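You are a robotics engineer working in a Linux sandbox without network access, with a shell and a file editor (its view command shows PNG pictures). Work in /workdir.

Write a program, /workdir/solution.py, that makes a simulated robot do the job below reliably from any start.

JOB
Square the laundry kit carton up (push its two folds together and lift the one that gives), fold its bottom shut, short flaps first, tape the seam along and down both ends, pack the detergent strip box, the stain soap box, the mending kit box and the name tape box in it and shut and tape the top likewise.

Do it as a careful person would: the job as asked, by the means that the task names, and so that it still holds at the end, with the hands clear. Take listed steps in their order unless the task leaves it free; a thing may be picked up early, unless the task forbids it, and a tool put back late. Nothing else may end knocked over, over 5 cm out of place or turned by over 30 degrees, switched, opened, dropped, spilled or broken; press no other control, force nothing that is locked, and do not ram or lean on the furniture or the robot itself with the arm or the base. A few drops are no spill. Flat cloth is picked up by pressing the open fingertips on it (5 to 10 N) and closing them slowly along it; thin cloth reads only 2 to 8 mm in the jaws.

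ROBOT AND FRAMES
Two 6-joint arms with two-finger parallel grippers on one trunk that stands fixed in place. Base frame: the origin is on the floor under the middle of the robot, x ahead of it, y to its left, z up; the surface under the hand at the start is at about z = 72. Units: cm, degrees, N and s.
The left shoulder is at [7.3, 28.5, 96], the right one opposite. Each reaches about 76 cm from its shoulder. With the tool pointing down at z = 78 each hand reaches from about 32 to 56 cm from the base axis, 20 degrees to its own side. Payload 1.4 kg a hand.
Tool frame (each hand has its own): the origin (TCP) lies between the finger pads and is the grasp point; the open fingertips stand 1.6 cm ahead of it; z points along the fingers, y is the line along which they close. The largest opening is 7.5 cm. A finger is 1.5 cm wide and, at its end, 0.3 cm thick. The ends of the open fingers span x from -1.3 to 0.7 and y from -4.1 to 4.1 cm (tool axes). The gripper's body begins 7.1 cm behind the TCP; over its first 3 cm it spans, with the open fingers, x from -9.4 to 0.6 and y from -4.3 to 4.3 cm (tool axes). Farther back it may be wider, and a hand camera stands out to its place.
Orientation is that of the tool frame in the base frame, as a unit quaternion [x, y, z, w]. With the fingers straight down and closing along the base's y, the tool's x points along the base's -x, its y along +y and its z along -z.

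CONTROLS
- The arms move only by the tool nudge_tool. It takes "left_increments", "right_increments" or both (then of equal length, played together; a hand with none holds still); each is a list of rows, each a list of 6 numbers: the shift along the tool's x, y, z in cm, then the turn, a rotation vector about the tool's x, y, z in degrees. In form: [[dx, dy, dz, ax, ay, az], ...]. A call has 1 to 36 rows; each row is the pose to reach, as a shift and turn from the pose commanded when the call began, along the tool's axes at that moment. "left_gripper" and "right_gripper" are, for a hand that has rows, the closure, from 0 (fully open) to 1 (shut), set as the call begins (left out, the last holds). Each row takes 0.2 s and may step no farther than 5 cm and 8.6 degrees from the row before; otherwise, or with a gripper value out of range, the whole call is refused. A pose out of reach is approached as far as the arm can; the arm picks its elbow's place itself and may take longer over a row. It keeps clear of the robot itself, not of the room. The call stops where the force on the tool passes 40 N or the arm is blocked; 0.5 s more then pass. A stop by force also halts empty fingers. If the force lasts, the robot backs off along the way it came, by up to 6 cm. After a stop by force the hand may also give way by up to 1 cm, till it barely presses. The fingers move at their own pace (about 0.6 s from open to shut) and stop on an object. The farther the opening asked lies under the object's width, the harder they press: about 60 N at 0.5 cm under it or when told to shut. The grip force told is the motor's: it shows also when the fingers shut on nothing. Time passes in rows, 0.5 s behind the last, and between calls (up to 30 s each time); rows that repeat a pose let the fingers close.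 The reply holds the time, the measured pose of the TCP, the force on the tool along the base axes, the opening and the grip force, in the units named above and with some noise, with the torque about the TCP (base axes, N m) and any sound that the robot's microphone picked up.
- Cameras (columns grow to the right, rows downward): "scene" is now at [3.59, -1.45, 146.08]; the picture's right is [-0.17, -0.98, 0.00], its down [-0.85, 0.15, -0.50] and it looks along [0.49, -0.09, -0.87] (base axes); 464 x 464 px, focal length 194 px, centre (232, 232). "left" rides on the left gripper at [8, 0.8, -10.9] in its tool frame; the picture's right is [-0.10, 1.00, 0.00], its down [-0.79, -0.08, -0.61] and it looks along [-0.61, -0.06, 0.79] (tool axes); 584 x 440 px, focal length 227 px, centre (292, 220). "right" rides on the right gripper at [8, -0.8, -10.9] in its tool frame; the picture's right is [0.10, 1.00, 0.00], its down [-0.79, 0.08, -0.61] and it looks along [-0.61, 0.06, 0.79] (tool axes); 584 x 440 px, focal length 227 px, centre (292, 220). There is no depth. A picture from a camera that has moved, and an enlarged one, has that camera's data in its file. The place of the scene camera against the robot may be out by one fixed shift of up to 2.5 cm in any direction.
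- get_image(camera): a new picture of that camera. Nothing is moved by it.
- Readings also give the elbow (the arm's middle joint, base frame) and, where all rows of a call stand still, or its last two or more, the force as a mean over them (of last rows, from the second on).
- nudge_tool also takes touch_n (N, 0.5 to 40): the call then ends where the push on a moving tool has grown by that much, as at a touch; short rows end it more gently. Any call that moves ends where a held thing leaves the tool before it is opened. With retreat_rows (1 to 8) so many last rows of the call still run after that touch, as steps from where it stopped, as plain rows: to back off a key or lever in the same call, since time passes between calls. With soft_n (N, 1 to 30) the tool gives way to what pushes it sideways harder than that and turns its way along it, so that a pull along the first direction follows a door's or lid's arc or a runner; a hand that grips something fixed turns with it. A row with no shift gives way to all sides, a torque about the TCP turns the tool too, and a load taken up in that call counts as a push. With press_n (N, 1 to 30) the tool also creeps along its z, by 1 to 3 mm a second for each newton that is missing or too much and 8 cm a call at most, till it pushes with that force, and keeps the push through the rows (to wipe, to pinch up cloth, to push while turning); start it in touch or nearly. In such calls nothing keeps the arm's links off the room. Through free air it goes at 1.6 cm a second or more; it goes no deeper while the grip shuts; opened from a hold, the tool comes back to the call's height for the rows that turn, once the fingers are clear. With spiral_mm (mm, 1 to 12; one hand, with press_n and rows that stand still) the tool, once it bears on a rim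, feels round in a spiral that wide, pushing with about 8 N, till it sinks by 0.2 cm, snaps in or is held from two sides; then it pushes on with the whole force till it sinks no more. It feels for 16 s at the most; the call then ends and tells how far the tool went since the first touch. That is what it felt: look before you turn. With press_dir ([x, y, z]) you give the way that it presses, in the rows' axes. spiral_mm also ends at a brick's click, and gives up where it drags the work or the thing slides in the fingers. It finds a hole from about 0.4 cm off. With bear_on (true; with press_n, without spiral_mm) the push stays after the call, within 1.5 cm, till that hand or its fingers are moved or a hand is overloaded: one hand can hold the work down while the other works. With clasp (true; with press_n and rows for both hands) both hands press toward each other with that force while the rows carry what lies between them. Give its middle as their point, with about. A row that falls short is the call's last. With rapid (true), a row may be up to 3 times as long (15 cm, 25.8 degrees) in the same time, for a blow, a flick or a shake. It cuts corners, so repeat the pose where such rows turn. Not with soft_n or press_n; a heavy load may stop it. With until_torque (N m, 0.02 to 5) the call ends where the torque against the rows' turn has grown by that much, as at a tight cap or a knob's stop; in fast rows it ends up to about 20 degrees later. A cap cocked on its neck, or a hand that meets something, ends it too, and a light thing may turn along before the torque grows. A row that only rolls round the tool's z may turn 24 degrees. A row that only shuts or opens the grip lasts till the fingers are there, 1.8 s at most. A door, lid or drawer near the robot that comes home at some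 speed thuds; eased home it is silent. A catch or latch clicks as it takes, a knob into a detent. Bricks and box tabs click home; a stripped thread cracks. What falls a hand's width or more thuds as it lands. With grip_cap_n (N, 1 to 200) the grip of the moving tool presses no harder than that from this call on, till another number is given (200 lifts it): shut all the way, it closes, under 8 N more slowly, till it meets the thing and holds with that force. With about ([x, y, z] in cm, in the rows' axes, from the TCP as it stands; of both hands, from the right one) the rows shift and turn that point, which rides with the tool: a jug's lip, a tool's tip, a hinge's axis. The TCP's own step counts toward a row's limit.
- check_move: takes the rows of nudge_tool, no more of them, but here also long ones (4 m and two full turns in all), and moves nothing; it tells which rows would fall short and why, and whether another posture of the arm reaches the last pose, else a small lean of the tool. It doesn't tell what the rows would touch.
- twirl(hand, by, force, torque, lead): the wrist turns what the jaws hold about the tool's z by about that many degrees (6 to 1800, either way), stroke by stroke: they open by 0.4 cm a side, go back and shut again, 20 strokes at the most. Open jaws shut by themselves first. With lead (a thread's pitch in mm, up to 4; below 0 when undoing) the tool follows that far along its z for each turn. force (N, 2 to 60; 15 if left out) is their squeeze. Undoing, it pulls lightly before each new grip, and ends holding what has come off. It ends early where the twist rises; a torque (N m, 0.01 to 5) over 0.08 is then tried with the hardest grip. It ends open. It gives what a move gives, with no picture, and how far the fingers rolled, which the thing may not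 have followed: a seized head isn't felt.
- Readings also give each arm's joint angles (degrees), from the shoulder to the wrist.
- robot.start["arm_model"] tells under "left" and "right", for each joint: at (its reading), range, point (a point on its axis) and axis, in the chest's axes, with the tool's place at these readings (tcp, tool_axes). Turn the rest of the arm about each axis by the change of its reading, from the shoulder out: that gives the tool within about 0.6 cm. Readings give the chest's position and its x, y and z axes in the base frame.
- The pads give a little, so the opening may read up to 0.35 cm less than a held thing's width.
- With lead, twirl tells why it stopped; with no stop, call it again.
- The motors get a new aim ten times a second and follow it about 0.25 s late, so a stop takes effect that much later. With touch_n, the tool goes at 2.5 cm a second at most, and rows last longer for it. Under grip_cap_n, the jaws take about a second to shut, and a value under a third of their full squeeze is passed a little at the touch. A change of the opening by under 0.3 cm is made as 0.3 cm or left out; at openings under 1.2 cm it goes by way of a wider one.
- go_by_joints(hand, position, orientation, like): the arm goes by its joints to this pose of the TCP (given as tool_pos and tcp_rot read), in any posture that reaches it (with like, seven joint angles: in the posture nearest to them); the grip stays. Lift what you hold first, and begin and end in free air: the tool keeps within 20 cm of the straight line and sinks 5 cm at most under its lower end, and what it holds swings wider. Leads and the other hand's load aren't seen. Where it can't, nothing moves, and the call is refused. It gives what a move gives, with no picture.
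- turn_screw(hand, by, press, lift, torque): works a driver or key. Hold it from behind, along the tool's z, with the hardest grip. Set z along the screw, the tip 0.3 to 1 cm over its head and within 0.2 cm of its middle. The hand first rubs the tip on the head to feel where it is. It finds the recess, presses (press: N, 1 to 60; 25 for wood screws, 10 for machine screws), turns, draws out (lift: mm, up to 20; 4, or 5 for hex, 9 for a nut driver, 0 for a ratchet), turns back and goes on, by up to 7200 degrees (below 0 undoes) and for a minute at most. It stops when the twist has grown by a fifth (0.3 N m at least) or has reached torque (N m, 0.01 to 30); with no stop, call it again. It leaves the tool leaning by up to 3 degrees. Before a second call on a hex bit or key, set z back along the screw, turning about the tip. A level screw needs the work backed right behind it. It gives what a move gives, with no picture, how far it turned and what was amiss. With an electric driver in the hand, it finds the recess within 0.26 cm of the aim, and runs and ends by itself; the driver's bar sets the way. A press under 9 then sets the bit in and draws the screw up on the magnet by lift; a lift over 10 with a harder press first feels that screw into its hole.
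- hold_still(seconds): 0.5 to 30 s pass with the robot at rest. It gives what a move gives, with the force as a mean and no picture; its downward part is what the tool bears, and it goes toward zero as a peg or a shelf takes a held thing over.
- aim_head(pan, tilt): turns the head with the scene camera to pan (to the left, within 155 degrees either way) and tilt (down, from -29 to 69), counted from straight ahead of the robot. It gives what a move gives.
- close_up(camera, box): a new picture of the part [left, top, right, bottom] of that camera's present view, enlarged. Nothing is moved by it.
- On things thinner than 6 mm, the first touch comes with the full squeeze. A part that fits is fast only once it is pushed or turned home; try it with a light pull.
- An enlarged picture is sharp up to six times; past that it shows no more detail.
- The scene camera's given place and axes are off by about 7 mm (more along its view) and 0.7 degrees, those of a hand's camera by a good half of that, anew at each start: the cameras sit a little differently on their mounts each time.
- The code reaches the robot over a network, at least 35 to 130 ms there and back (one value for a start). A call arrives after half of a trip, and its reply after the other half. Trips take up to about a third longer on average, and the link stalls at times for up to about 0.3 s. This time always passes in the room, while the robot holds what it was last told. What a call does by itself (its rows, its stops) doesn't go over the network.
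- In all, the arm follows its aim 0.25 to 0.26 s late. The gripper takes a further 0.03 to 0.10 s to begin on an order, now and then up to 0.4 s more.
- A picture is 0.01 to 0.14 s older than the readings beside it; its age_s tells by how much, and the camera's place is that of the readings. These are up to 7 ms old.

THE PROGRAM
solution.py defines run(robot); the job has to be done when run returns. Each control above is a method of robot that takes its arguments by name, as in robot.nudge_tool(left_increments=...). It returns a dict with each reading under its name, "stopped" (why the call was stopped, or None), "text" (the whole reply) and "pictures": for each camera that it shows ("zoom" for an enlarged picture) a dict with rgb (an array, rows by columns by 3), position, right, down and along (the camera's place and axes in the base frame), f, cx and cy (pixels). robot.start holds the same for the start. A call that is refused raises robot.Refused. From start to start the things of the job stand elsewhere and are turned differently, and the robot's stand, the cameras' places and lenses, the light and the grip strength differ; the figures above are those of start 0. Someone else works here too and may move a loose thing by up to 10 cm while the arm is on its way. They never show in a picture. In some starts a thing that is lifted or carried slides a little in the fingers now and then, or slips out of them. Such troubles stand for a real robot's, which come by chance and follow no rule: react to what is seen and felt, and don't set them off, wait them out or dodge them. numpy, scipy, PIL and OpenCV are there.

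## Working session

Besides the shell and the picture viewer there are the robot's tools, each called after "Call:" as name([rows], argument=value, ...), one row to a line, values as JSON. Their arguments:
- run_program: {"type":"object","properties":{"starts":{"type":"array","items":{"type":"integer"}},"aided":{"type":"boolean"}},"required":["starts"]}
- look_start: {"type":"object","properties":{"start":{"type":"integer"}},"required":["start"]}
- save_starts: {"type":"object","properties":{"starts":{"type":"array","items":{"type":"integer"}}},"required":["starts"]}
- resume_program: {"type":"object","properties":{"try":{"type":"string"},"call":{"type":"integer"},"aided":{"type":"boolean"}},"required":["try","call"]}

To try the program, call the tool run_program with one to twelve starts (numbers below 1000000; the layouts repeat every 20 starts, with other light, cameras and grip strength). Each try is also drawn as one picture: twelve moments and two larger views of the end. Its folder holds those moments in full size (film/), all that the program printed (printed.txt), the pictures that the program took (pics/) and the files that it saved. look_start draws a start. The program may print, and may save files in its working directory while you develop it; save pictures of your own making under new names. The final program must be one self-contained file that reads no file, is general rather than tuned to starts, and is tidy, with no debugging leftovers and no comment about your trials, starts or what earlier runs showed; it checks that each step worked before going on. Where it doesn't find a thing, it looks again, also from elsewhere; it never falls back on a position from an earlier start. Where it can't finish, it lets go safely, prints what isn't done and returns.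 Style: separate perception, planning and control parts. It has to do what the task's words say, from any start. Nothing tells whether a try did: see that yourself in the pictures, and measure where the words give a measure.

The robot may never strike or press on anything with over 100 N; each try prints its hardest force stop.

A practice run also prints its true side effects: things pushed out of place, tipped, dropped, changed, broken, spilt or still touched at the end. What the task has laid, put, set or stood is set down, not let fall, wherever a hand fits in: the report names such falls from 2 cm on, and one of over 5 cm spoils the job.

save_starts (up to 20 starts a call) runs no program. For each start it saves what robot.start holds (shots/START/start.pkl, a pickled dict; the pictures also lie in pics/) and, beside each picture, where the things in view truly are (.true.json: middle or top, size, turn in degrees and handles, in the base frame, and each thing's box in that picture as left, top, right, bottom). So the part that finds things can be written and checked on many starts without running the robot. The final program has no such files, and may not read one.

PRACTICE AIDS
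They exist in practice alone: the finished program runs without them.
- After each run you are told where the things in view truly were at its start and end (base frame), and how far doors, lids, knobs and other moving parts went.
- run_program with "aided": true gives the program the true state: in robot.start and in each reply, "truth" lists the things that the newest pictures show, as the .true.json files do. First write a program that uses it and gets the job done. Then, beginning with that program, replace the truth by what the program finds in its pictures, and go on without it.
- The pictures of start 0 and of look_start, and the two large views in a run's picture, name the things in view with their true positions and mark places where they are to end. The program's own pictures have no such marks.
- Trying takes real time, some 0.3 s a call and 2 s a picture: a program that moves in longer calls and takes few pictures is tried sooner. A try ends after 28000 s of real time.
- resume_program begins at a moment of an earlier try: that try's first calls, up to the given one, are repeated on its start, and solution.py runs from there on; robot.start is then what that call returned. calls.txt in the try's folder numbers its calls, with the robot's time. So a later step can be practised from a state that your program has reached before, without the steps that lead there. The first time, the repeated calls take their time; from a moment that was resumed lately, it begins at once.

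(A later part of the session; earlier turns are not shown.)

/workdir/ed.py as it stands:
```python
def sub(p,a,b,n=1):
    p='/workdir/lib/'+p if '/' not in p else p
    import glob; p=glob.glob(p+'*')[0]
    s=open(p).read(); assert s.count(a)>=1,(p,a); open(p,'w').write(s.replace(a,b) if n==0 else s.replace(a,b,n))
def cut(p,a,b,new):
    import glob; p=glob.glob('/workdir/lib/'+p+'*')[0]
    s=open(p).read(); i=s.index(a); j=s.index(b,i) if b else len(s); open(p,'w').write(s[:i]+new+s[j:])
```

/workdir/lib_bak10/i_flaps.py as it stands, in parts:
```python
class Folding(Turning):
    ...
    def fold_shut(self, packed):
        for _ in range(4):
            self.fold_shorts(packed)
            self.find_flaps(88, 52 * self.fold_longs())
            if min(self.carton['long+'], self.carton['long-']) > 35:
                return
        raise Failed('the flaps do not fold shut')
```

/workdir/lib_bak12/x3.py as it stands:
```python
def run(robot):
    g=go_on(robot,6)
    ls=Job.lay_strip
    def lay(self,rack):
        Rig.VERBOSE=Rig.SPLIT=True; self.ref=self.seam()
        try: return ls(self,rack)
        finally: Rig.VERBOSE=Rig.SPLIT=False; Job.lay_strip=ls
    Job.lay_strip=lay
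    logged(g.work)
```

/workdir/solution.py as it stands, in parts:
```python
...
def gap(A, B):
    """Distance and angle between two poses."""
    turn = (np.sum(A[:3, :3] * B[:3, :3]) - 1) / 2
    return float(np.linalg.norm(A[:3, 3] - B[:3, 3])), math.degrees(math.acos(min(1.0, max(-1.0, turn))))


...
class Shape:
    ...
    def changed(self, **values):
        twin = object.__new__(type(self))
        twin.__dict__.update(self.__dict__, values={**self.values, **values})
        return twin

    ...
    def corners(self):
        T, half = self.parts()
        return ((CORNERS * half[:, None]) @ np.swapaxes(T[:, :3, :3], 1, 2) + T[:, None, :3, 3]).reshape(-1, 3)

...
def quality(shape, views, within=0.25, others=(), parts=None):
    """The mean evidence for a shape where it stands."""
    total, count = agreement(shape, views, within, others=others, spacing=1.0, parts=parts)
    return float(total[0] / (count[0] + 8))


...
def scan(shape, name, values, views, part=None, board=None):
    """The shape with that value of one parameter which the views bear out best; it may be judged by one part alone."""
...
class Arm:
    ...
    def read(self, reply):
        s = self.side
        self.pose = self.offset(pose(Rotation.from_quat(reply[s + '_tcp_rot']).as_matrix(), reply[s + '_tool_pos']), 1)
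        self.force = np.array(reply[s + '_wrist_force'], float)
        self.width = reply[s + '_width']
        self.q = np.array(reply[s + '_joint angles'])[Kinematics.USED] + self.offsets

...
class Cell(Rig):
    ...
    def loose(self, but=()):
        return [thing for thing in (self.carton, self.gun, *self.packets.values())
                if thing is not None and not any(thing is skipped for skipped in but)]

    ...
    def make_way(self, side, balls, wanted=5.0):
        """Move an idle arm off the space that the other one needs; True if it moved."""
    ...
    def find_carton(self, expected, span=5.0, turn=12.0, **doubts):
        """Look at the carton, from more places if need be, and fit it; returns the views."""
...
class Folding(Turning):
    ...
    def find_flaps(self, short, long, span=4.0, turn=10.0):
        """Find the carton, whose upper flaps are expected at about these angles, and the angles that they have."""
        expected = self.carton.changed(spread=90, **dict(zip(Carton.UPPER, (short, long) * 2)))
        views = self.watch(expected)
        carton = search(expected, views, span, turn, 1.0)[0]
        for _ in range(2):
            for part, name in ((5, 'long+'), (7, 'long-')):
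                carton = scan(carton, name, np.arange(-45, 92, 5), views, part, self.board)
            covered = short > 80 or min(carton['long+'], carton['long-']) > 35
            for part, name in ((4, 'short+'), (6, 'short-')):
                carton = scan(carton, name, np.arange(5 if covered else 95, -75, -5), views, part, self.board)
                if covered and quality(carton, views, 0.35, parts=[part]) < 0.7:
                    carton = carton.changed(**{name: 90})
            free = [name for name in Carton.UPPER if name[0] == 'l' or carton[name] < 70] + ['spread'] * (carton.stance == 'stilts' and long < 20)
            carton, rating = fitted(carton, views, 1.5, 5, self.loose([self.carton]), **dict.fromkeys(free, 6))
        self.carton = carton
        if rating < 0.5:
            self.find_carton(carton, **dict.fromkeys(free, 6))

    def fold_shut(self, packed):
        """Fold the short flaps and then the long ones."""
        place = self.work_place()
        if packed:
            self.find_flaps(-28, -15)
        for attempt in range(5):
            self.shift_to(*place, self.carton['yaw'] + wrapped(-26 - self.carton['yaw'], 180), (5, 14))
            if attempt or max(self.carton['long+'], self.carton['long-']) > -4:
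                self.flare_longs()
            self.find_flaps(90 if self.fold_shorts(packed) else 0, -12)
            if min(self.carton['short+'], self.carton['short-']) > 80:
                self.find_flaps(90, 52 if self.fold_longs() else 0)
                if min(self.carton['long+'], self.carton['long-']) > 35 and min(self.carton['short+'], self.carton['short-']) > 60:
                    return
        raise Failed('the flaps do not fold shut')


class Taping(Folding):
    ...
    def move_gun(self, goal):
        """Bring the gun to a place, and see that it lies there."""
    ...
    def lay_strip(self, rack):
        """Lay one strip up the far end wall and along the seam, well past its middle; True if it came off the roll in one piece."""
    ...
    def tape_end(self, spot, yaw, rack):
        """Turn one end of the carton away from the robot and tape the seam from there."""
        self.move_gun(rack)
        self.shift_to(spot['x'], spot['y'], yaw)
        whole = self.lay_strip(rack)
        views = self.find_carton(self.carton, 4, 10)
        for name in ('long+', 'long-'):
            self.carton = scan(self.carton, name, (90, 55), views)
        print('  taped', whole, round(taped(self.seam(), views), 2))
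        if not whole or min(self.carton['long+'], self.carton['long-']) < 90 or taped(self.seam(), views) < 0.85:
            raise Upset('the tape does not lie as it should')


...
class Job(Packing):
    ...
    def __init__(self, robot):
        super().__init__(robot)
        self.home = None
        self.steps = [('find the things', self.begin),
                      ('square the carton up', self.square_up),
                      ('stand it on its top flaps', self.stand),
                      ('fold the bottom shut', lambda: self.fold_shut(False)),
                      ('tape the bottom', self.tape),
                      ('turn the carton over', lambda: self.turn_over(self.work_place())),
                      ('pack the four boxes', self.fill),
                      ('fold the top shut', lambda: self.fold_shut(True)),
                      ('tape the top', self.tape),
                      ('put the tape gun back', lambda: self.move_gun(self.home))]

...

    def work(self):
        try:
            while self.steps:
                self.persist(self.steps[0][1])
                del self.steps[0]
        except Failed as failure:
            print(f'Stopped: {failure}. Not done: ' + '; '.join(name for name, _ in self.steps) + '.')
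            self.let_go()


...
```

```bash
cd /workdir; cat lib/k_pack.py lib/g_square.py
```

```text
class Packing(Taping):
    """Putting the packets into the carton: two rows and two layers, toward its far end."""
    FLOOR, SQUEEZE = 0.76, 14.0
    SLOTS = {'detergent strip box': (3.5, 0.0), 'stain soap box': (-3.6, 0.0),  # aside of the seam, and over the floor
             'mending kit box': (3.0, 2.8), 'name tape box': (-3.0, 3.0)}

    @staticmethod
    def hand_on(packet, off, lean, tilt=0.0):
        """The hand's pose in a packet's frame, its fingertips `off` ahead of the middle."""
        return tip_at(tool_down(0, lean, tilt), [off, 0, max(0.65, 2 * packet.half[2] - 1.9) + 0.7 * packet.half[1] * sin(abs(tilt))])

    @staticmethod
    def gape(packet):
        return min(OPEN, 2 * packet.half[1] + 2.2)

    def picks(self, side, packet, leans, tilts, stiff=0.1):
        """The ranked ways (flip, off, lean, tilt) for a hand to take a packet; `stiff` is the cost of a degree of tilt."""
        def way(flip, *hold):
            T = packet.changed(yaw=packet['yaw'] + flip).foot @ self.hand_on(packet, *hold)
            return [T, shifted(T, 4 * Z)]

        options = [(abs(off) * 0.2 + abs(tilt) * stiff, (flip, off, lean, tilt))
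                   for flip, off, lean, tilt in itertools.product((0, 180), (0, 1.3, -1.3, -2.6), leans, tilts)]
        return self.ranked(side, options, way, self.gape(packet), but=[packet])

    def stowing(self, carton, packet, off, lean, tilt, along):
        """The hand's poses from over the carton down to the packet's place in it."""
        aside, layer = self.SLOTS[packet.name]
        S, floor = shifted(self.seam(carton), -carton.rim * Z), self.FLOOR + layer
        way = []
        for share, height, pitch in ((0.3, 19.3, 10), (0.3, 14.5, 3), (0.45, 10.5, 0), (0.7, floor + 3, 0), (1, floor, 0)):
            R = rot(X, math.copysign(tilt, aside)) @ rot(Y, -pitch)
            lift = packet.half[1] * sin(tilt) + packet.half[0] * sin(pitch)
            way.append(S @ pose(R, [along, aside * share, height + lift]) @ self.hand_on(packet, off, lean))
        return way

    def stows(self, side, carton, packet):
        """The ranked ways (off, lean, tilt, along) for a hand to put a packet in."""
        T, half = carton.parts()
        options = [(0.25 * abs(along - 2.3) + 0.03 * tilt, (off, lean, tilt, along)) for off, lean, tilt, along in
                   itertools.product((0, 1.3, -1.3, -2.6), (0, 6, 12, 18, 24), (8, 13, 18), np.arange(1.4, 4.0, 0.8))]
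        return self.ranked(side, options, lambda *c: self.stowing(carton, packet, *c), 2 * packet.half[1] + 0.3, but=[self.carton, packet],
                           touch=[Block(T[i], half[i]) for i in range(8)])

    def plan_packing(self, side, packet):
        """The merit, the room left, and a pick and a stow that go together."""
        best = {}
        for stow in self.stows(side, self.carton, packet)[::-1]:
            best[stow[2][:2]] = stow
        pairs = [(min(pick[1] + 1, stow[1]) + 0.3 * (pick[0] + stow[0]) - 0.08 * abs(pick[2][2] - lean), min(pick[1], stow[1]), pick[2], stow[2])
                 for pick in self.picks(side, packet, range(-6, 34, 6), (0, 7, -7))
                 for (off, lean), stow in best.items() if off == pick[2][1] and abs(pick[2][2] - lean) <= 12]
        return max(pairs, key=lambda pair: pair[0])

    def packing_spot(self):
        """The hand that packs, and the carton where that hand reaches into it best."""
        middle, plans = self.work_place(), []
        flared = self.carton.changed(**dict(zip(Carton.UPPER, (-28, -15) * 2)))
        side = 'left'
        for x, y, yaw in itertools.product((-1, 1.5), (3, 0, 6), (-32, -38, -26)):
            spot = flared.changed(x=middle[0] + x, y=middle[1] + y, yaw=yaw)
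            rooms = [self.stows(side, spot, Packet(0, 0, 0, name))[0][1] for name in list(Packet.KINDS)[:2]]
            plans.append((min(*rooms, 2.0) + min(self.clearance(spot), 3.0) - 0.001 * len(plans), side, spot))
        return max(plans, key=lambda plan: plan[0])[1:]

    def find_packet(self, name):
        """Find a packet near where it was last known, whichever side of it is up; None if it is not there."""
        last, views = self.packets[name], []
        others = self.loose([last])
        for attempt in range(4):
            side = min(self.arms, key=lambda side: np.linalg.norm(self.arms[side].kin.base - last.foot[:2, 3]) + 8 * (side == 'right'))
            points = apply(last.foot, CORNERS * (last.half + np.array([1, 1, 0]) * (5 + 4 * attempt)))
            taken = [view.posture for view in views if view.camera == side]
            fresh = self.look_from(side, points, unlike=taken, near=22 + 4 * attempt, far=36 + 5 * attempt), self.overview(points, 6 + 5 * attempt)
            views, fits = views[-2:] + [view for view in fresh if view is not None], []
            for up in (2, 1, 0):
                fits.append(fitted(Packet(last['x'], last['y'], last['yaw'], name, up), views, 12 + 7 * attempt, 90, others))
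                if fits[0][1] > 0.62:
                    break
            found, rating = max(fits, key=lambda fit: fit[1])
            if rating > 0.55 - 0.05 * attempt:
                self.packets[name] = found
                return found
        return None

    def lies_inside(self, side, name):
        """Whether a hand's camera, held over the carton, sees a packet's colour through its opening."""
        S = self.seam()
        options = variants((15, 25, 5, 35), (2, 0, 4), (11, 9.5, 13))

        def over(lean, along, up):
            return [S @ tip_at(tool_down(0, lean), [along, 0, up])]

        self.go(side, *over(*self.plan(side, options, over, -1.5, opening=OPEN, but=[self.carton])), OPEN, hold=2)
        view = self.view(side)
        opening = view.project(apply(S, [[x, y, 0] for x in np.arange(-10, 10, 0.3) for y in np.arange(-6.6, 6.7, 0.3)]))
        print('  inside', *[f'{100 * view.look_up(view.colour((c,)) * view.clear, opening).mean():.1f}' for _, c in Packet.KINDS.values()])
        return view.look_up(view.colour(Packet.KINDS[name][1:]) * view.clear, opening).mean() > 0.012

    def topple(self, packet):
        """Push a packet that stands on edge over onto its face."""
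        height, others = 2 * packet.half[2], self.obstacles([packet])

        def way(toward, yaw, lean):
            R, ahead = tool_down(yaw, lean), packet.foot[:3, 1] * toward
            start = packet.foot[:3, 3] + (height - 1.0) * Z - ahead * (packet.half[1] + bulge(R, ahead, 1.0))
            return [tip_at(R, start + ahead * along + up * Z) for along, up in ((-1.5, 5), (-1.5, 0), (0.7 * height, 0), (0.7 * height, 5))]

        def crowded(toward):
            landing = np.array([[*apply(packet.foot, [0, toward * (packet.half[1] + height / 2), 1]), height / 2]])
            return max(0.0, 1 - min(other.distance(landing) for other in others))

        options = [(cost + crowded(choice[0]), choice) for cost, choice in variants((1, -1), (0, 30, -30, 60, -60), (15, 0, 30, 45))]
        side, (_, left, choice, _) = max(((side, self.ranked(side, options, way, but=[packet])[0]) for side in self.arms), key=lambda plan: plan[1][0])
        if left < -1.0:
            raise Failed(f'the {packet.name} is out of reach')
        self.go(side, way(*choice)[0], 0.0)
        self.move(**{side: way(*choice)[1:]}, speed=4)

    def take(self, side, packet, flip, *hold):
        """Grip a packet gently and lift it."""
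        arm, packet = self.arms[side], packet.changed(yaw=packet['yaw'] + flip)
        T, self.packets[packet.name] = packet.foot @ self.hand_on(packet, *hold), packet
        self.go(side, shifted(T, 5.5 * Z), self.gape(packet))
        self.confirm(packet)
        self.servo(**{side: shifted(T, 3.2 * Z)}, tries=1, speed=8)
        self.move(**{side: shifted(arm.aim, -3.2 * Z)}, speed=2.5, touch_n=7)
        if arm.tip[2] - apply(T, TIP)[2] < 0.9:
            self.move(**{side: arm.aim}, grip={side: 0.0}, grip_cap_n=self.SQUEEZE, hold=7)
        if abs(arm.width - 2 * packet.half[1]) > 0.7:
            self.release(side, OPEN, shifted(T, 7 * Z))
            raise Upset(f'the {packet.name} was not gripped')
        centres = np.linspace(-1, 1, 3)[:, None] * (packet.half[0] - packet.half[1], 0, 0) + packet.half * Z
        arm.held, arm.hold = self.packets.pop(packet.name), inv(packet.foot) @ T
        arm.load = placed(inv(arm.hold), np.column_stack([centres, np.full(3, packet.half[1] + 0.5)]))
        self.move(**{side: shifted(arm.aim, 5 * Z)}, speed=8)

    def set_down(self, side, packet):
        T = packet.foot @ self.arms[side].hold
        self.go(side, shifted(T, 4 * Z), speed=18)
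        self.move(**{side: shifted(T, -1.5 * Z)}, speed=2.5, touch_n=5)
        self.packets[packet.name] = packet
        self.release(side, self.gape(packet), shifted(self.arms[side].aim, 6 * Z))

    def stow(self, side, packet, choice, short_of):
        """Lower the held packet to its place, or at most `short_of` cm short of it, and let go."""
        arm, way = self.arms[side], self.stowing(self.carton, packet, *choice)
        self.go(side, way[0], speed=18)
        self.confirm(self.carton)
        self.servo(**{side: way[1]}, tries=1, speed=6)
        lag = arm.aim[:3, 3] - arm.pose[:3, 3]
        self.move(**{side: [shifted(T, lag) for T in way[2:-1] + [shifted(way[-1], -0.8 * Z)]]}, speed=2.5, touch_n=6)
        depth = arm.pose[2, 3] - way[-1][2, 3]
        print('  stow', np.array(choice), 'depth', round(depth, 1))
        rising = [T for T in way[::-1] if T[2, 3] > arm.pose[2, 3] + 1] or [way[0]]
        if depth > short_of:
            self.move(**{side: rising}, speed=8)
            raise Upset(f'something in the carton is in the way of the {packet.name}')
        self.packets[packet.name] = packet.changed(x=self.carton['x'], y=self.carton['y'])
        self.release(side, min(OPEN, arm.width + 1.0), rising)

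    def relay(self, packet, packer):
        """Move a packet to where the packing hand takes it better."""
        plans = [(side, self.picks(side, packet, range(-12, 48, 6), (0, 8, -8, 16, -16, 22, -22), 0.05)[0]) for side in self.arms]
        side, (_, left, pick, _) = max(plans, key=lambda plan: plan[1][0] + 1.5 * (plan[0] == packer))
        if left < -1.5:
            raise Failed(f'the {packet.name} is out of reach')
        spots = [packet.changed(x=x, y=y, yaw=yaw) for yaw in range(-90, 91, 30) for x, y, _ in
                 apply(self.board.foot, [[x, y, 0] for x in range(-10, 11, 4) for y in range(-38, 39, 4)])]
        things = self.obstacles([packet])
        spots = [(0.01 * math.dist(spot.foot[:2, 3], packet.foot[:2, 3]), (spot,)) for spot in spots
                 if min(thing.distance(np.column_stack([spot.corners(), np.zeros(8)])) for thing in things) > 3]
        merits = {}
        for hand, T in ((side, self.hand_on(packet, *pick[1:])), (packer, self.hand_on(packet, 0, 12))):
            for merit, _, (spot,), _ in self.ranked(hand, spots, lambda spot: [spot.foot @ T, shifted(spot.foot @ T, 5 * Z)], OPEN, but=[packet]):
                merits[spot] = min(merits.get(spot, 99), merit)
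        self.take(side, packet, *pick)
        self.set_down(side, max(merits, key=merits.get))

    def pack(self, name, side, spot):
        """Find a packet, bring it nearer if need be, and put it in the carton."""
        self.shift_to(spot['x'], spot['y'], self.carton['yaw'] + wrapped(spot['yaw'] - self.carton['yaw'], 180), (3.5, 10))
        for attempt in range(6):
            near = math.dist(self.packets[name].foot[:2, 3], self.carton.foot[:2, 3]) < 18
            inside = near and self.lies_inside(side, name)
            packet = None if inside else self.find_packet(name)
            if packet is None:
                if not (inside or self.lies_inside(side, name)):
                    raise Failed(f'the {name} is not found')
                del self.packets[name]
                return
            if packet.up != 2:
                self.topple(packet)
                continue
            _, left, pick, stow = self.plan_packing(side, packet)
            print('  pack', name[:5], round(left, 1), pick)
            if left < -0.3 and attempt < 2:
                self.relay(packet, side)
            else:
                self.take(side, packet, *pick)
                self.stow(side, packet, stow, min(1.9 + 0.9 * self.upsets, 3.7))
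        raise Failed(f'the {name} is not packed')


# ======================================================================================
# Skills
# ======================================================================================

LYING_X = 40.0
WORK_PLACE = np.array([36.5, -9.0])


class Squaring(Cell):
    """Opening the flat carton into a square tube."""
    FACE = np.array([-0.3, 0.95, -0.6])  # where the finger's side bears on a wall
    ARC = (20, 17), (29, 13), (41, 10), (55, 7), (70, 5), (85, 3)  # the walls' angle and the push that it takes

    def square_up(self):
        for attempt in range(7):
            if self.carton['spread'] < 60 and not self.raise_fold(min(28 + 3 * attempt, 36)):
                self.find_tube(self.carton, 10, 15)
                continue
            self.overfold(min(10 + 7 * attempt, 30))
            if self.carton['spread'] > 86 - attempt:
                return
        raise Failed('the carton is not squared up')

    def floor_wall(self):
        """A frame under the wall that the tube lies on, x along the tube and y to the left."""
        return self.carton.foot @ pose(rot(Z, -90), [7.5 * cos(self.carton['spread']), 0, 0])

    def find_tube(self, expected, span, turn):
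        self.carton = expected
        floor = self.floor_wall()[:3, 3]
        views = self.watch(expected)
        tubes = [self.tube_on(floor, expected['yaw'], spread) for spread in (2, 20, 40, 60, 76, 90, 104)]
        tubes = [search(tube, views, (span, 4), turn, 1.6)[0] for tube in tubes]
        best = max(tubes, key=lambda tube: quality(tube, views, 0.8))
        best = scan(fitted(best, views, 2, 4)[0], 'spread', best['spread'] + np.arange(-8, 9, 2), views)
        self.carton, rating = fitted(best.changed(spread=max(best['spread'], 2)), views, 1, 2, spread=4)
        if rating < 0.5:
            self.find_carton(best, spread=10)

    @staticmethod
    def tube_on(floor, yaw, spread):
        x, y, _ = floor - rot(Z, yaw) @ X * 7.5 * cos(spread)
        return Carton(x, y, yaw, 'lying', spread=spread)

    def raise_fold(self, push):
        """Push the folds together and lift the right one till the walls stand; False if it did not give.

        The flat carton gives best to a finger that overhangs the fold. A fingertip on the board has only just hold of the flat fold, so it lifts that once, then again with a deeper hold."""
        B, yaw, spread = self.floor_wall(), self.carton['yaw'], self.carton['spread']
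        inward, standing, flat = B[:3, 1], self.tube_on(B[:3, 3], yaw, 90), spread < 10
        ahead, aside, _ = apply(inv(B), self.board.foot[:3, 3])
        outward, drift = np.clip((LYING_X - B[0, 3]) / B[0, 0], 0, max(0.0, ahead + 7)), np.clip(WORK_PLACE[1] + 2 - B[1, 3], min(aside + 1.5, 0.0), 0.0)
        first, floors = (2.0, 0.5) if flat else (spread, 2.2), [0.0, 0.0]

        def left(turn, lean, angle=0.0, out=0.0, up=0.0, force=0.0, down=0.0):
            T = B @ tip_at(rot(X, -np.interp(angle, (35, 85), (13, 33))) @ tool_down(turn, lean), [0, 11.3 + out, floors[0] + up])
            return self.left.kin.straining(T, -force * inward - down * Z)

        def right(turn, lean, angle, depth, out=0.0, up=0.0, force=0.0):
            R = rot(X, np.interp(depth, (0.5, 1.3), (0.08 * angle - 2, 13 - 0.05 * angle))) @ tool_down(turn, lean + 0.1 * angle)
            fold = np.array([0, -11, 2 * PLY]) + rot(X, -angle) @ [0, -15.1, -2 * PLY]
            T = B @ tip_at(R, fold - Y * (bulge(R, Y, depth) + out) + Z * (floors[1] + up - depth))
            return self.right.kin.straining(T, force * inward)

        def swing(*steps, **options):
            """Both hands through steps (angle, depth, force) of the fold's arc; True if they were stopped."""
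            return self.move([left(*l, angle, 0, 0.003 * angle, max(force, 2), 2) for angle, _, force in steps],
                             [right(*r, angle, depth, 0, 0, force) for angle, depth, force in steps], **options)

        def give_up():
            self.move(*([shifted(arm.pose, up * Z + 1.5 * arm.way * inward) for up in (0.5, 7)] for arm in self.arms.values()), speed=8)
            return False

        l = self.plan('left', variants((0, 12), (10, 0, 20, 30)), lambda *c: [left(*c, 85), left(*c, 85, 1, 5)],
                      but=self.loose(), touch=[Block(*standing.bounds())], least=-1.5)
        r = self.plan('right', variants((0, -12, -25), (15, 8, 0, -6)), lambda *c: [right(*c, 2, 0.5, 1.3), right(*c, 2, 0.5), right(*c, 90, 2)],
                      but=[self.carton], least=-1.5)
        finger = np.vstack([placed(left(*l, angle, 1.7), hand_balls(0)) for angle in (0, 85)])
        if any(Block(*packet.bounds()).distance(finger) < 0.3 for packet in self.packets.values()):
            self.go('left', left(*l, 0, -0.5, 7), 0.0)
            self.move(left=[left(*l, 0, out, up) for out, up in ((-0.5, 1.7), (1.7, 1.4), (4.7, 1.2), (1, 3))], speed=5)
        self.go_both(left(*l, first[0], 1, 5), right(*r, *first, 1.3, 5), 0.0)
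        self.confirm(self.carton)
        self.servo(left(*l, first[0], 1, 2), right(*r, *first, 1.3, 2 * flat), tries=2, speed=8)
        for i, arm in enumerate((self.left, self.right)[:1 + flat]):
            self.move(**{arm.side: shifted(arm.aim, -4 * Z)}, speed=2, touch_n=8)
            floors[i] = max(arm.tip[2] - BOARD_Z, -0.8)
        if max(floors) > 1.0:
            return give_up()
        self.move(left(*l, first[0], 1, 0, 0, 2), right(*r, *first, 1.1), speed=3, hold=1)
        swing((*first, 3), speed=3, hold=1)
        if flat:
            for angle, force, down, slide in ((3, 10, 2, 0), (3, 10, 2, outward), (3, push, 4, 0), (12, push, 4, 0)):
                B = B @ pose(p=slide * X)
                self.carton = self.tube_on(B[:3, 3], yaw, 2)
                stopped = self.move(left(*l, 0, 0, 0, force, down), right(*r, angle, 0.5, 0, 0, force), speed=4 if angle < 5 else 2, hold=1)
                if stopped or min(self.left.force @ inward, -self.right.force @ inward) < 0.5 * force:
                    return give_up()
            apart_flat = np.linalg.norm(self.left.tip - self.right.tip)
            if swing(*[(angle, 0.4, force) for angle, force in self.ARC[:3]], speed=5, hold=1):
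                return give_up()
            if np.linalg.norm(self.left.tip - self.right.tip) > apart_flat:
                swing((20, 0.4, 14), (3, 0.4, 8), (2, 0.4, 0), speed=5)
                return give_up()
            if swing(*[(angle, 0.4, force) for angle, force in self.ARC[3:]], speed=5, hold=10):
                return give_up()
            self.move(left(*l, 85, 0, 0, 2, 2), [right(*r, *step) for step in ((60, 0.4, 1), (40, 0.4, 1.5), (22, 0.4, 2), (14, 2.0, 1.5))], speed=8, hold=6)
            swing((14, 2.0, 3), (14, 2.0, 16), speed=4, hold=1)
        if swing(*[(angle, 1.3, force) for angle, force in self.ARC if angle > first[0]], speed=5) or np.linalg.norm(self.right.force) > 16:
            return give_up()
        self.move([left(*l, 85, out, 0.7, 3) for out in (0, drift)], [shifted(self.right.aim, out * inward) for out in (0, drift)], speed=4)
        self.carton = self.tube_on(apply(B, [0, drift, 0]), yaw, 85)
        self.left.busy = True
        return True

    def overfold(self, seconds, angle=146):
        """Lean the walls past the square, so that they spring back to it."""
        B = self.floor_wall()

        def right(yaw, lean, tilt, a, radius=14.3):
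            R = rot(X, -tilt) @ tool_down(yaw, lean)
            return B @ tip_at(R, [0, -10.8 - radius * cos(a), radius * sin(a)], self.FACE)

        r = self.plan('right', variants((0, 15, -15), (28, 20, 36, 12), (25, 18, 10)),
                      lambda *c: [right(*c, a) for a in (70, 102, angle)], but=self.loose(), least=-1.5)
        if self.left.busy:
            self.left.busy = False
            self.move(right=right(*r, 102, 14.6), speed=4, spin=20)
            self.move(left=[shifted(self.left.aim, apply(B, v) - B[:3, 3]) for v in ([0, 3, 3], [0, 18, 13])], speed=10)
        else:
            self.go('right', right(*r, 62, 19), 0.0)
            self.confirm(self.carton)
            self.move(right=[right(*r, 72, 14.8), right(*r, 102, 14.6)], speed=6)
        self.make_way('left', self.right.kin.balls(self.right.kin.solve(np.array([right(*r, a) for a in (110, angle)]))), 4)
        self.move(right=[right(*r, a) for a in (112, 125)], speed=5)
        self.move(right=[right(*r, a) for a in (138, angle + 8)], speed=2.5, touch_n=10)
        self.wait(seconds)
        self.move(right=[right(*r, a, 14.5) for a in (125, 110, 95, 85)] + [right(*r[:2], 10, 70, 17)], speed=6)
        self.move(right=shifted(self.right.aim, 5 * Z - 4 * B[:3, 1]))
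        self.find_tube(self.tube_on(B[:3, 3], self.carton['yaw'], 90), 8, 10)
```

```bash
cd /workdir; cat ed.py; cat lib/dbg.py; cat lib/x3.py lib/x4.py
```

```text
def sub(p,a,b,n=1):
    p='/workdir/lib/'+p if '/' not in p else p
    import glob; p=glob.glob(p+'*')[0]
    s=open(p).read(); assert s.count(a)>=1,(p,a); open(p,'w').write(s.replace(a,b) if n==0 else s.replace(a,b,n))
def cut(p,a,b,new):
    import glob; p=glob.glob('/workdir/lib/'+p+'*')[0]
    s=open(p).read(); i=s.index(a); j=s.index(b,i) if b else len(s); open(p,'w').write(s[:i]+new+s[j:])


# ---- development aids (not part of the final program)
import pickle, time
np.set_printoptions(precision=2, suppress=True, linewidth=170)
_call, _play = Rig.call, Rig.play
Rig.n = 0; Rig.VERBOSE = False
def call(self, name, **kw):
    self.n += 1
    r = _call(self, name, **kw)
    self.truth = {t['name'].replace('laundry kit carton', 'c'): t for t in r.get('truth') or []} or getattr(self, 'truth', {})
    return r
def play(self, rows, grip, options):
    for side, way in rows.items():
        k = self.arms[side].kin; q = k.solve(np.array(way)); m = k.margin(q)
        if m.min() < 1.1: print('!! limit', side, q[m.argmin()].round())
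    why = _play(self, rows, grip, options)
    if self.VERBOSE or (why and 'touch_n' not in options):
        s = f"#{self.n}"
        for side in rows:
            a = self.arms[side]
            F = inv(getattr(self, 'ref', np.eye(4))); pt = TIP; f = lambda v: ','.join(f'{x:.1f}' for x in v)
            s += f" {side[0].upper()} p={f(apply(F @ a.pose, pt))} c={f(apply(F @ a.aim, pt))} F={','.join(f'{x:.0f}' for x in F[:3, :3] @ a.force)}" + (f" w={a.width}" if a.width > .1 else '')
        s += ''.join(f" {n.split()[1][0].upper()}{n.split()[2][0]}={t['now']:.0f}" for n, t in sorted(self.truth.items()) if 'now' in t and (n == 'c left wall' and abs(t['now'] - 90) > 3 or n.endswith('flap') and abs(t['now'] - self.__dict__.setdefault('was', {}).get(n, 0)) > 3 and not self.was.update({n: t['now']})))
        C = true_frame(self) if getattr(self, 'body', 0) else None
        if C is not None and self.body == 2: s += f" C={f(apply(F, C[:3, 3])[:2])}/{wrapped(heading(F[:3, :3] @ C[:3, 1]), 180):.0f}" + (f" tilt={math.degrees(math.acos(min(1, abs(C[2, 0])))):.0f}" if abs(C[2, 0]) < .999 else '')
        elif C is not None: s += f" C={f(C[:3, 3])} top={f(C[:3, 0])} tilt={math.degrees(math.asin(np.clip(C[2, 0], -1, 1))):.0f} seam={wrapped(heading(C[:3, 1]), 180):.0f}/{math.degrees(math.asin(np.clip(C[2, 1], -1, 1))):.0f}"
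        print(s, self.reply.get('heard', ''), ('STOP ' + why[8:70] + ''.join(f' q={self.arms[s].q.round()}' for s in rows if 'meet' in why)) if why else '')
    return why
Rig.call, Rig.play = call, play
_view_of = Cell.view_of
def view_of(self, camera, picture):
    v = _view_of(self, camera, picture); v.n = self.n
    name = f'v{self.n:03d}{camera[0]}'
    cv2.imwrite(name + '.png', v.rgb[..., ::-1])
    pickle.dump(dict(pic={k: x for k, x in picture.items() if k != 'rgb'}, T=v.T, clear=np.packbits(v.clear), cam=camera, truth=getattr(self, 'truth', {}), board=self.board and self.board.values,
                     carton=self.carton and (self.carton.values, self.carton.stance), posture=getattr(v, 'posture', None), tag=getattr(self, 'tag', '')), open(name + '.pkl', 'wb'))
    return v
Cell.view_of = view_of
SKIP = ('steps', 'robot', 'lenses', 'reply', 'saved')
def flat(o):
    if isinstance(o, (Shape, Arm, Kinematics)): return ('obj', type(o).__name__, flat(o.__dict__))
    if isinstance(o, dict): return {k: flat(v) for k, v in o.items()}
    return o
def unflat(o):
    if isinstance(o, tuple) and len(o) == 3 and isinstance(o[0], str) and o[0] == 'obj':
        x = object.__new__(globals()[o[1]]); x.__dict__.update(unflat(o[2])); return x
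    if isinstance(o, dict): return {k: unflat(v) for k, v in o.items()}
    return o
def mark(self, tag=''):
    self.saved = getattr(self, 'saved', {})
    self.saved[self.n] = pickle.dumps(flat({k: v for k, v in self.__dict__.items() if k not in SKIP + ('left', 'right')}))
    pickle.dump(self.saved, open('state.pkl', 'wb'))
def resumed(cls, robot, run='', at=None):
    import glob, os
    best = []
    for f in [f for f in sorted(glob.glob(f'/workdir/runs/{run}*/state.pkl'))[::-1] if int(f.split('/')[3].split('_')[0]) >= 75][:200]:
        for n, b in pickle.load(open(f, 'rb')).items():
            if at and n != at: continue
            arms = pickle.loads(b)['arms']
            best.append((round(sum(np.abs(a[2]['q'] - a[2]['offsets'] - np.array(robot.start[s + '_joint angles'])[Kinematics.USED]).sum() for s, a in arms.items()), 1), len(best), os.path.dirname(f), n))
    miss, _, d, n = min(best); print('resumed', d[-11:], n, miss)
    class R: start = pickle.load(open(f"/workdir/shots/{int(d.split('start')[1]) % 40}/start.pkl", 'rb'))
    g = cls(R); g.robot = robot; g.saved = pickle.load(open(d + '/state.pkl', 'rb'))
    g.__dict__.update(unflat(pickle.loads(g.saved[n]))); g.left, g.right = g.arms['left'], g.arms['right']
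    for a in g.arms.values(): a.kin.range[2, 0] = Kinematics.STRETCHED + a.offsets[2]; [a.__dict__.setdefault(k, None) for k in ('astray', 'held', 'hold')]
    for k, v in g.packets.items(): g.packets[k] = Packet(v['x'], v['y'], v['yaw'], k)
    if 'left_tool_pos' in robot.start: g.reply = robot.start
    g.upsets = 0
    if miss > 3:
        for a in g.arms.values(): a.read(robot.start); a.astray = True
    return g
Cell.mark = mark
def true_frame(g):
    loc = {'front': [0, 0, -7.67], 'back': [0, 0, 7.67], 'left': [0, 11.15, 0], 'right': [0, -11.15, 0]}
    a, b = [], []
    for n, t in g.truth.items():
        w = n.split()
        if n == 'c': a.append(loc['front']); b.append(t['centre'])
        elif w[0] == 'c' and w[-1] == 'wall': a.append(loc[w[1]]); b.append(t['centre'])
        elif w[0] == 'c' and w[-1] == 'flap':
            h = (5.05 if w[1] in ('front', 'back') else 4.65) * (1 if w[2] == 'top' else -1)
            a.append(np.add(loc[w[1]], [h, 0, 0])); b.append(t['pivot'])
    if len(a) < 3 or abs(g.truth.get('c left wall', {'now': 90})['now'] - 90) > 20: return None
    a, b = np.array(a, float), np.array(b, float)
    R = Rotation.align_vectors(b - b.mean(0), a - a.mean(0))[0].as_matrix()
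    return pose(R, b.mean(0) - R @ a.mean(0))
def show(g, tag=''):
    C = true_frame(g); s = f"#{g.n} {g.reply['t']:.0f}s {tag}"
    if C is not None: s += f" {C[0, 3]:.0f},{C[1, 3]:.0f},{C[2, 3]:.0f}/{wrapped(heading(C[:3, 1]), 180):.0f}"
    for n, t in sorted(g.truth.items()):
        w = n.split()
        if 'now' in t and (n == 'c left wall' or (w[-1] == 'flap' and abs(t['now']) > 1.5)):
            if abs(t['now'] - g.__dict__.setdefault('shown', {}).get(n, 0)) > 2.5: s += f" {w[1][0].upper()}{w[2][0]}={t['now']:.0f}"; g.shown[n] = t['now']
    if g.carton: s += f" | {g.carton['x']:.0f},{g.carton['y']:.0f}/{wrapped(g.carton['yaw'], 180):.0f} " + ','.join(f'{g.carton[k]:.0f}' for k in ('spread',) + Carton.UPPER)
    s += ' ' + ' '.join(sorted({w for h in g.heard for w in re.findall('rip|snap|thud|crack|click', h)})); g.heard = []
    print(s)
Cell.show = show
_fitted = fitted
def fitted(shape, views, *a, **k):
    r = _fitted(shape, views, *a, **k)
    if r[1] < 0.55 or Rig.VERBOSE: print('  fit', getattr(shape, 'name', type(shape).__name__)[:6], round(r[1], 2), len(views), getattr(shape, 'up', ''))
    return r
_ranked, _choose_pair = Cell.ranked, choose_pair
def plan(self, side, options, way, least=-0.5, **limits):
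    _, left, choice, _ = self.ranked(side, options, way, **limits)[0]
    if left < 1 or Rig.VERBOSE: print('  plan', way.__qualname__.split('.')[1], side, round(left, 1), choice)
    if left < least: raise Failed(f'the {side} arm has no room for its next move')
    return choice
def choose_pair(*a, **k):
    r = _choose_pair(*a, **k)
    if r[0] < 1 or Rig.VERBOSE: print('  pair', round(r[0], 1), r[1:])
    return r
Cell.plan = plan
def steps(g, *names):
    for name in names:
        try: (getattr(g, name) if isinstance(name, str) else name)()
        except Failed as e: print('FAILED', e); g.show(); return False
        g.show(name if isinstance(name, str) else ''); g.mark()
    return True
_move = Rig.move
Rig.SPLIT = False
def move(self, left=None, right=None, **k):
    n = max(len(w) if isinstance(w, list) else 1 for w in (left, right))
    if not Rig.SPLIT or n == 1 or k.get('spin') == 42: return _move(self, left, right, **k)
    for i in range(n):
        why = _move(self, *(w[min(i, len(w) - 1)] if isinstance(w, list) else w for w in (left, right)), **{**k, 'hold': k.get('hold', 0) * (i == n - 1)})
        if why: return why
Rig.move = move

_persist = Job.persist
def persist(self, step, *a):
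    n = self.n
    try: return _persist(self, step, *a)
    finally:
      if self.n > max(n, getattr(self, 'last_shown', 0)) or step is self.steps[0][1]:
        self.n > getattr(self, 'last_shown', 0) and self.show(getattr(step, '__name__', '')[:6]); self.last_shown = self.n; self.left_steps = len(self.steps) - (step is self.steps[0][1]); self.mark()
Job.persist = persist
def go_on(robot, left=None, run='', at=None):
    g = resumed(Job, robot, run, at); g.steps = g.steps[-(left or g.left_steps):]
    return g
def logged(fn, n=2):
    import builtins
    log = open('log.txt', 'w'); say = builtins.print; last = []
    def quiet(*a, **k):
        say(*a, file=log, flush=True); last.append(' '.join(map(str, a))[:150])
    globals()['print'] = quiet
    try: fn()
    finally: say('\n'.join(last[-n:]))
def run(robot):
    g=go_on(robot,6,'105_start27',213)
    def work():
        g.find_carton(g.carton); c=g.carton
        g.persist(g.tape_end,c,c['yaw'],g.gun.changed())
        cy=Job.carry
        def carry(self,*a):
            Rig.VERBOSE=Rig.SPLIT=self.carton.stance=='lying' or abs(wrapped(self.carton['yaw']-85,180))<25; self.body=1
            try: return cy(self,*a)
            finally: Rig.VERBOSE=Rig.SPLIT=False
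        Job.carry=carry
        g.persist(g.turn_over,g.work_place())
    logged(work, 1)
def run(robot):
    logged(lambda: Job(robot).work())
```

```bash
cd /workdir; cp -r lib lib_bak13; cat > e1.py <<'EOF'
from ed import *
cut('i_', "            covered = short > 80 or", "            free = [name", '''            for part, name in ((4, 'short+'), (6, 'short-')) * (min(carton['long+'], carton['long-']) < 35):
                carton, shut = scan(carton, name, np.arange(105, -75, -5), views, part, self.board), carton.changed(**{name: 90})
                if carton[name] > 80 or (short > 80 and quality(shut, views, 0.35, parts=[part]) > 0.8):
                    carton = shut
''')
sub('i_', "if min(self.carton['long+'], self.carton['long-']) > 35 and min(self.carton['short+'], self.carton['short-']) > 60:", "if min(self.carton['long+'], self.carton['long-']) > 35:")
sub('j_', '''        whole = self.lay_strip(rack)
        views = self.find_carton(self.carton, 4, 10)
''','''        before, whole = self.carton.foot, self.lay_strip(rack)
        views = self.find_carton(self.carton, 4, 10)
        whole = whole and gap(before, self.carton.foot)[0] < 3
''')
sub('m_', "('put the tape gun back', lambda: self.move_gun(self.home))]", "('put the tape gun back', self.finish)]")
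sub('m_', '''    def work(self):''', '''    def finish(self):
        self.move_gun(self.home)
        self.find_carton(self.carton)
        points = np.vstack([thing.corners() for thing in self.loose()])
        for side in self.arms:
            self.make_way(side, np.column_stack([points, np.zeros(len(points))]), 11)

    def work(self):''')
EOF
python3 e1.py; ./mkj x4; python3 -c "import ast;ast.parse(open('solution.py').read())"; cat mk
```

```text
#!/bin/bash
cd /workdir; f=""; for a in "$@"; do f="$f $(ls lib/$a*.py | head -1)"; done; cat $f > solution.py; python3 -c "import ast;ast.parse(open('solution.py').read())"
```

Call:
run_program(starts=[22,23,24,26,28,31,32,33,34,35,37,38], aided=true)

```text
start 22: the program did not end by itself; ended at 71 s after 26 calls; force stops 0; side effects: none; picture: runs/108_start22/film.png
truly, at the start (base frame, cm): laundry kit carton middle [34.8, -2.1, 73.1], turned -90.0 degrees; detergent strip box middle [54.9, 22.7, 74.1], turned 0.0 degrees; laundry kit carton inside top [30.4, -2.0, 80.7], turned -90.0 degrees; stain soap box middle [39.9, 16.8, 74.4], turned -84.0 degrees; mending kit box middle [31.0, 20.4, 74.0], turned -87.0 degrees; name tape box middle [33.1, 32.0, 74.1], turned -91.0 degrees; laundry kit carton front bottom flap middle [25.9, -2.0, 73.1], turned to 0.0 degrees (shut 90.0, open 0.0); laundry kit carton left bottom flap middle [26.3, 1.5, 73.7], turned to 0.0 degrees (shut 90.0, open 0.0); laundry kit carton back bottom flap middle [25.8, -17.0, 74.0], turned to 0.0 degrees (shut 90.0, open 0.0); laundry kit carton left wall middle [34.8, 1.4, 73.7], turned to 2.0 degrees (shut 90.0, open 0.0); laundry kit carton back wall middle [34.7, -17.1, 74.0], turned to 178.0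 degrees (shut 90.0, open 0.0); black work board middle [35.7, -10.6, 72.4], turned -90.0 degrees; laundry kit carton right bottom flap middle [26.2, -20.5, 73.3], turned to -0.0 degrees (shut 90.0, open 0.0); laundry kit carton right wall middle [34.7, -20.6, 73.3], turned to 2.0 degrees (shut 90.0, open 0.0); laundry kit carton left top flap middle [43.3, 1.4, 73.7], turned to 0.0 degrees (shut 90.0, open 0.0); laundry kit carton front top flap middle [43.7, -2.2, 73.1], turned to 0.0 degrees (shut 90.0, open 0.0)
truly, at the end (base frame, cm): detergent strip box middle [54.9, 22.7, 74.1], turned 0.0 degrees; laundry kit carton inside top [30.4, -2.0, 80.7], turned -90.0 degrees; stain soap box middle [39.9, 16.8, 74.4], turned -84.0 degrees; mending kit box middle [31.0, 20.4, 74.0], turned -87.0 degrees; name tape box middle [33.1, 32.0, 74.1], turned -91.0 degrees; laundry kit carton front bottom flap middle [25.9, -2.0, 73.1], turned to 0.0 degrees (shut 90.0, open 0.0); laundry kit carton left bottom flap middle [26.3, 1.5, 73.7], turned to 0.0 degrees (shut 90.0, open 0.0); laundry kit carton back bottom flap middle [25.8, -17.0, 74.0], turned to 0.0 degrees (shut 90.0, open 0.0); laundry kit carton right bottom flap middle [26.2, -20.5, 73.3], turned to -0.0 degrees (shut 90.0, open 0.0); laundry kit carton left wall middle [34.8, 1.4, 73.7], turned to 2.0 degrees (shut 90.0, open 0.0); laundry kit carton back wall middle [34.7, -17.1, 74.0], turned to 178.0 degrees (shut 90.0, open 0.0); black work board middle [35.7, -10.6, 72.4], turned -90.0 degrees; laundry kit carton right wall middle [34.7, -20.6, 73.3], turned to 2.0 degrees (shut 90.0, open 0.0); laundry kit carton front top flap middle [43.7, -2.2, 73.1], turned to 0.0 degrees (shut 90.0, open 0.0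); laundry kit carton left top flap middle [43.3, 1.4, 73.7], turned to 0.0 degrees (shut 90.0, open 0.0); laundry kit carton back top flap middle [43.6, -17.1, 74.0], turned to 0.0 degrees (shut 90.0, open 0.0)
truly, parts that move: laundry kit carton front bottom flap turns from 90 (shut) to 0 (open) degrees: 0 at the start, 0 to 0 on the way, 0 at the end; laundry kit carton left bottom flap turns from 90 (shut) to 0 (open) degrees: 0 at the start, 0 to 0 on the way, 0 at the end; laundry kit carton back bottom flap turns from 90 (shut) to 0 (open) degrees: 0 at the start, 0 to 0 on the way, 0 at the end; laundry kit carton left wall turns from 90 (shut) to 0 (open) degrees: 2 at the start, 2 to 2 on the way, 2 at the end; laundry kit carton back wall turns from 90 (shut) to 0 (open) degrees: 178 at the start, 178 to 178 on the way, 178 at the end; laundry kit carton right bottom flap turns from 90 (shut) to 0 (open) degrees: -0 at the start, -0 to -0 on the way, -0 at the end; laundry kit carton right wall turns from 90 (shut) to 0 (open) degrees: 2 at the start, 2 to 2 on the way, 2 at the end; laundry kit carton left top flap turns from 90 (shut) to 0 (open) degrees: 0 at the start, 0 to 0 on the way, 0 at the end

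start 23: the program ran to its end; ended at 644 s after 310 calls; force stops 0; side effects: none; picture: runs/108_start23/film.png
truly, at the start (base frame, cm): laundry kit carton middle [38.3, -7.0, 73.1], turned -90.0 degrees; detergent strip box middle [53.9, 16.2, 74.3], turned 46.0 degrees; laundry kit carton inside top [33.8, -6.9, 80.7], turned -90.0 degrees; stain soap box middle [42.5, 17.5, 74.4], turned -93.0 degrees; mending kit box middle [34.5, 15.6, 74.0], turned -87.0 degrees; name tape box middle [32.4, 25.0, 74.1], turned -21.0 degrees; laundry kit carton back wall middle [38.2, -22.0, 74.0], turned to 178.0 degrees (shut 90.0, open 0.0); black work board middle [39.2, -15.5, 72.4], turned -90.0 degrees; laundry kit carton back bottom flap middle [29.3, -21.9, 74.0], turned to 0.0 degrees (shut 90.0, open 0.0); laundry kit carton left wall middle [38.3, -3.5, 73.7], turned to 2.0 degrees (shut 90.0, open 0.0); laundry kit carton front bottom flap middle [29.4, -6.9, 73.1], turned to 0.0 degrees (shut 90.0, open 0.0); laundry kit carton back top flap middle [47.1, -22.0, 74.0], turned to 0.0 degrees (shut 90.0, open 0.0); laundry kit carton left bottom flap middle [29.8, -3.4, 73.7], turned to 0.0 degrees (shut 90.0, open 0.0); laundry kit carton front top flap middle [47.2, -7.0, 73.1], turned to 0.0 degrees (shut 90.0, open 0.0); laundry kit carton left top flap middle [46.8, -3.5, 73.7], turned to 0.0 degrees (shut 90.0, open 0.0); carton leaflet middle [70.5, -18.1, 85.3], turned -97.0 degrees
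truly, at the end (base frame, cm): laundry kit carton middle [43.6, -1.3, 74.5], turned 179.0 degrees; detergent strip box middle [53.9, 16.2, 74.3], turned 46.0 degrees; laundry kit carton inside top [42.8, 3.0, 82.3], turned 179.0 degrees; stain soap box middle [42.5, 17.5, 74.4], turned -93.0 degrees; mending kit box middle [34.5, 15.6, 74.0], turned -88.0 degrees; name tape box middle [32.4, 25.0, 74.1], turned -21.0 degrees; laundry kit carton back bottom flap middle [33.0, 7.3, 86.7], turned to -15.5 degrees (shut 90.0, open 0.0); laundry kit carton back wall middle [32.9, -1.4, 85.5], turned to 128.4 degrees (shut 90.0, open 0.0); laundry kit carton back top flap middle [32.8, -10.3, 85.2], turned to 0.9 degrees (shut 90.0, open 0.0); laundry kit carton right bottom flap middle [27.4, 7.4, 78.7], turned to -0.1 degrees (shut 90.0, open 0.0); laundry kit carton left bottom flap middle [49.5, 6.9, 81.7], turned to 0.0 degrees (shut 90.0, open 0.0); laundry kit carton right wall middle [27.2, -1.1, 78.5], turned to 51.6 degrees (shut 90.0, open 0.0); laundry kit carton front bottom flap middle [43.8, 7.6, 74.9], turned to 1.6 degrees (shut 90.0, open 0.0); laundry kit carton left wall middle [49.3, -1.6, 81.5], turned to 51.6 degrees (shut 90.0, open 0.0); laundry kit carton right top flap middle [27.1, -9.6, 78.3], turned to 0.1 degrees (shut 90.0, open 0.0); laundry kit carton left top flap middle [49.2, -10.1, 81.3], turned to -0.4 degrees (shut 90.0, open 0.0)
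truly, parts that move: laundry kit carton back wall turns from 90 (shut) to 0 (open) degrees: 178 at the start, 45 to 178 on the way, 128.4 at the end; laundry kit carton back bottom flap turns from 90 (shut) to 0 (open) degrees: 0 at the start, -35.3 to 0 on the way, -15.5 at the end; laundry kit carton left wall turns from 90 (shut) to 0 (open) degrees: 2 at the start, 2 to 135 on the way, 51.6 at the end; laundry kit carton front bottom flap turns from 90 (shut) to 0 (open) degrees: 0 at the start, 0 to 3.2 on the way, 1.6 at the end; laundry kit carton back top flap turns from 90 (shut) to 0 (open) degrees: 0 at the start, -0.3 to 1.9 on the way, 0.9 at the end; laundry kit carton left bottom flap turns from 90 (shut) to 0 (open) degrees: 0 at the start, 0 to 0 on the way, 0 at the end; laundry kit carton front top flap turns from 90 (shut) to 0 (open) degrees: 0 at the start, -0.4 to 4.3 on the way, 1.1 at the end; laundry kit carton left top flap turns from 90 (shut) to 0 (open) degrees: 0 at the start, -0.4 to 0.1 on the way, -0.4 at the end
#309 640s <lambd Bb=-16 Lw=52 | 37,-8/-26 93,0,0,0,0 
Stopped: the carton is not seen as it should be. Not done: fold the bottom shut; tape the bottom; turn the carton over; pack the four boxes; fold the

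start 24: the program crashed; ended at 348 s after 153 calls; force stops 0; side effects: none; picture: runs/108_start24/film.png
truly, at the start (base frame, cm): laundry kit carton middle [39.4, -11.1, 73.1], turned -87.0 degrees; detergent strip box middle [50.8, 8.8, 74.3], turned 100.0 degrees; laundry kit carton inside top [35.0, -11.3, 80.7], turned -87.0 degrees; stain soap box middle [48.2, 23.4, 74.4], turned -94.0 degrees; mending kit box middle [31.5, 13.5, 74.0], turned 153.0 degrees; name tape box middle [29.4, 22.9, 74.1], turned 175.0 degrees; laundry kit carton left bottom flap middle [30.8, -7.9, 73.7], turned to 0.0 degrees (shut 90.0, open 0.0); laundry kit carton front bottom flap middle [30.6, -11.5, 73.1], turned to 0.0 degrees (shut 90.0, open 0.0); laundry kit carton left wall middle [39.3, -7.6, 73.7], turned to 2.0 degrees (shut 90.0, open 0.0); laundry kit carton back bottom flap middle [31.2, -26.4, 74.0], turned to 0.0 degrees (shut 90.0, open 0.0); black work board middle [40.8, -19.5, 72.4], turned -87.0 degrees; laundry kit carton back wall middle [40.1, -26.0, 74.0], turned to 178.0 degrees (shut 90.0, open 0.0); laundry kit carton left top flap middle [47.8, -7.2, 73.7], turned to 0.0 degrees (shut 90.0, open 0.0); laundry kit carton front top flap middle [48.3, -10.7, 73.1], turned to 0.0 degrees (shut 90.0, open 0.0); laundry kit carton right wall middle [40.2, -29.6, 73.3], turned to 2.0 degrees (shut 90.0, open 0.0); laundry kit carton back top flap middle [49.0, -25.7, 74.0], turned to 0.0 degrees (shut 90.0, open 0.0)
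truly, at the end (base frame, cm): laundry kit carton middle [41.8, -2.8, 85.5], turned 160.0 degrees; detergent strip box middle [50.8, 8.9, 74.3], turned 100.0 degrees; laundry kit carton inside top [39.1, -10.1, 90.0], turned 160.0 degrees; stain soap box middle [48.2, 23.5, 74.4], turned -94.0 degrees; mending kit box middle [31.5, 13.5, 74.0], turned 153.0 degrees; name tape box middle [29.4, 22.9, 74.1], turned 175.0 degrees; laundry kit carton right bottom flap middle [29.9, -6.9, 93.3], turned to 37.4 degrees (shut 90.0, open 0.0); laundry kit carton front bottom flap middle [42.2, -1.6, 94.2], turned to -20.3 degrees (shut 90.0, open 0.0); laundry kit carton back bottom flap middle [34.4, -17.8, 94.2], turned to -20.9 degrees (shut 90.0, open 0.0); laundry kit carton right wall middle [27.8, -5.9, 85.5], turned to 83.0 degrees (shut 90.0, open 0.0); laundry kit carton left bottom flap middle [46.7, -12.5, 93.2], turned to 38.4 degrees (shut 90.0, open 0.0); laundry kit carton back wall middle [34.8, -16.6, 85.5], turned to 97.0 degrees (shut 90.0, open 0.0); laundry kit carton left wall middle [48.8, -13.6, 85.5], turned to 83.0 degrees (shut 90.0, open 0.0); laundry kit carton right top flap middle [27.8, -5.8, 77.1], turned to 0.0 degrees (shut 90.0, open 0.0); laundry kit carton front top flap middle [41.7, -3.0, 76.7], turned to 2.0 degrees (shut 90.0, open 0.0); laundry kit carton back top flap middle [34.8, -16.6, 76.7], turned to -0.5 degrees (shut 90.0, open 0.0)
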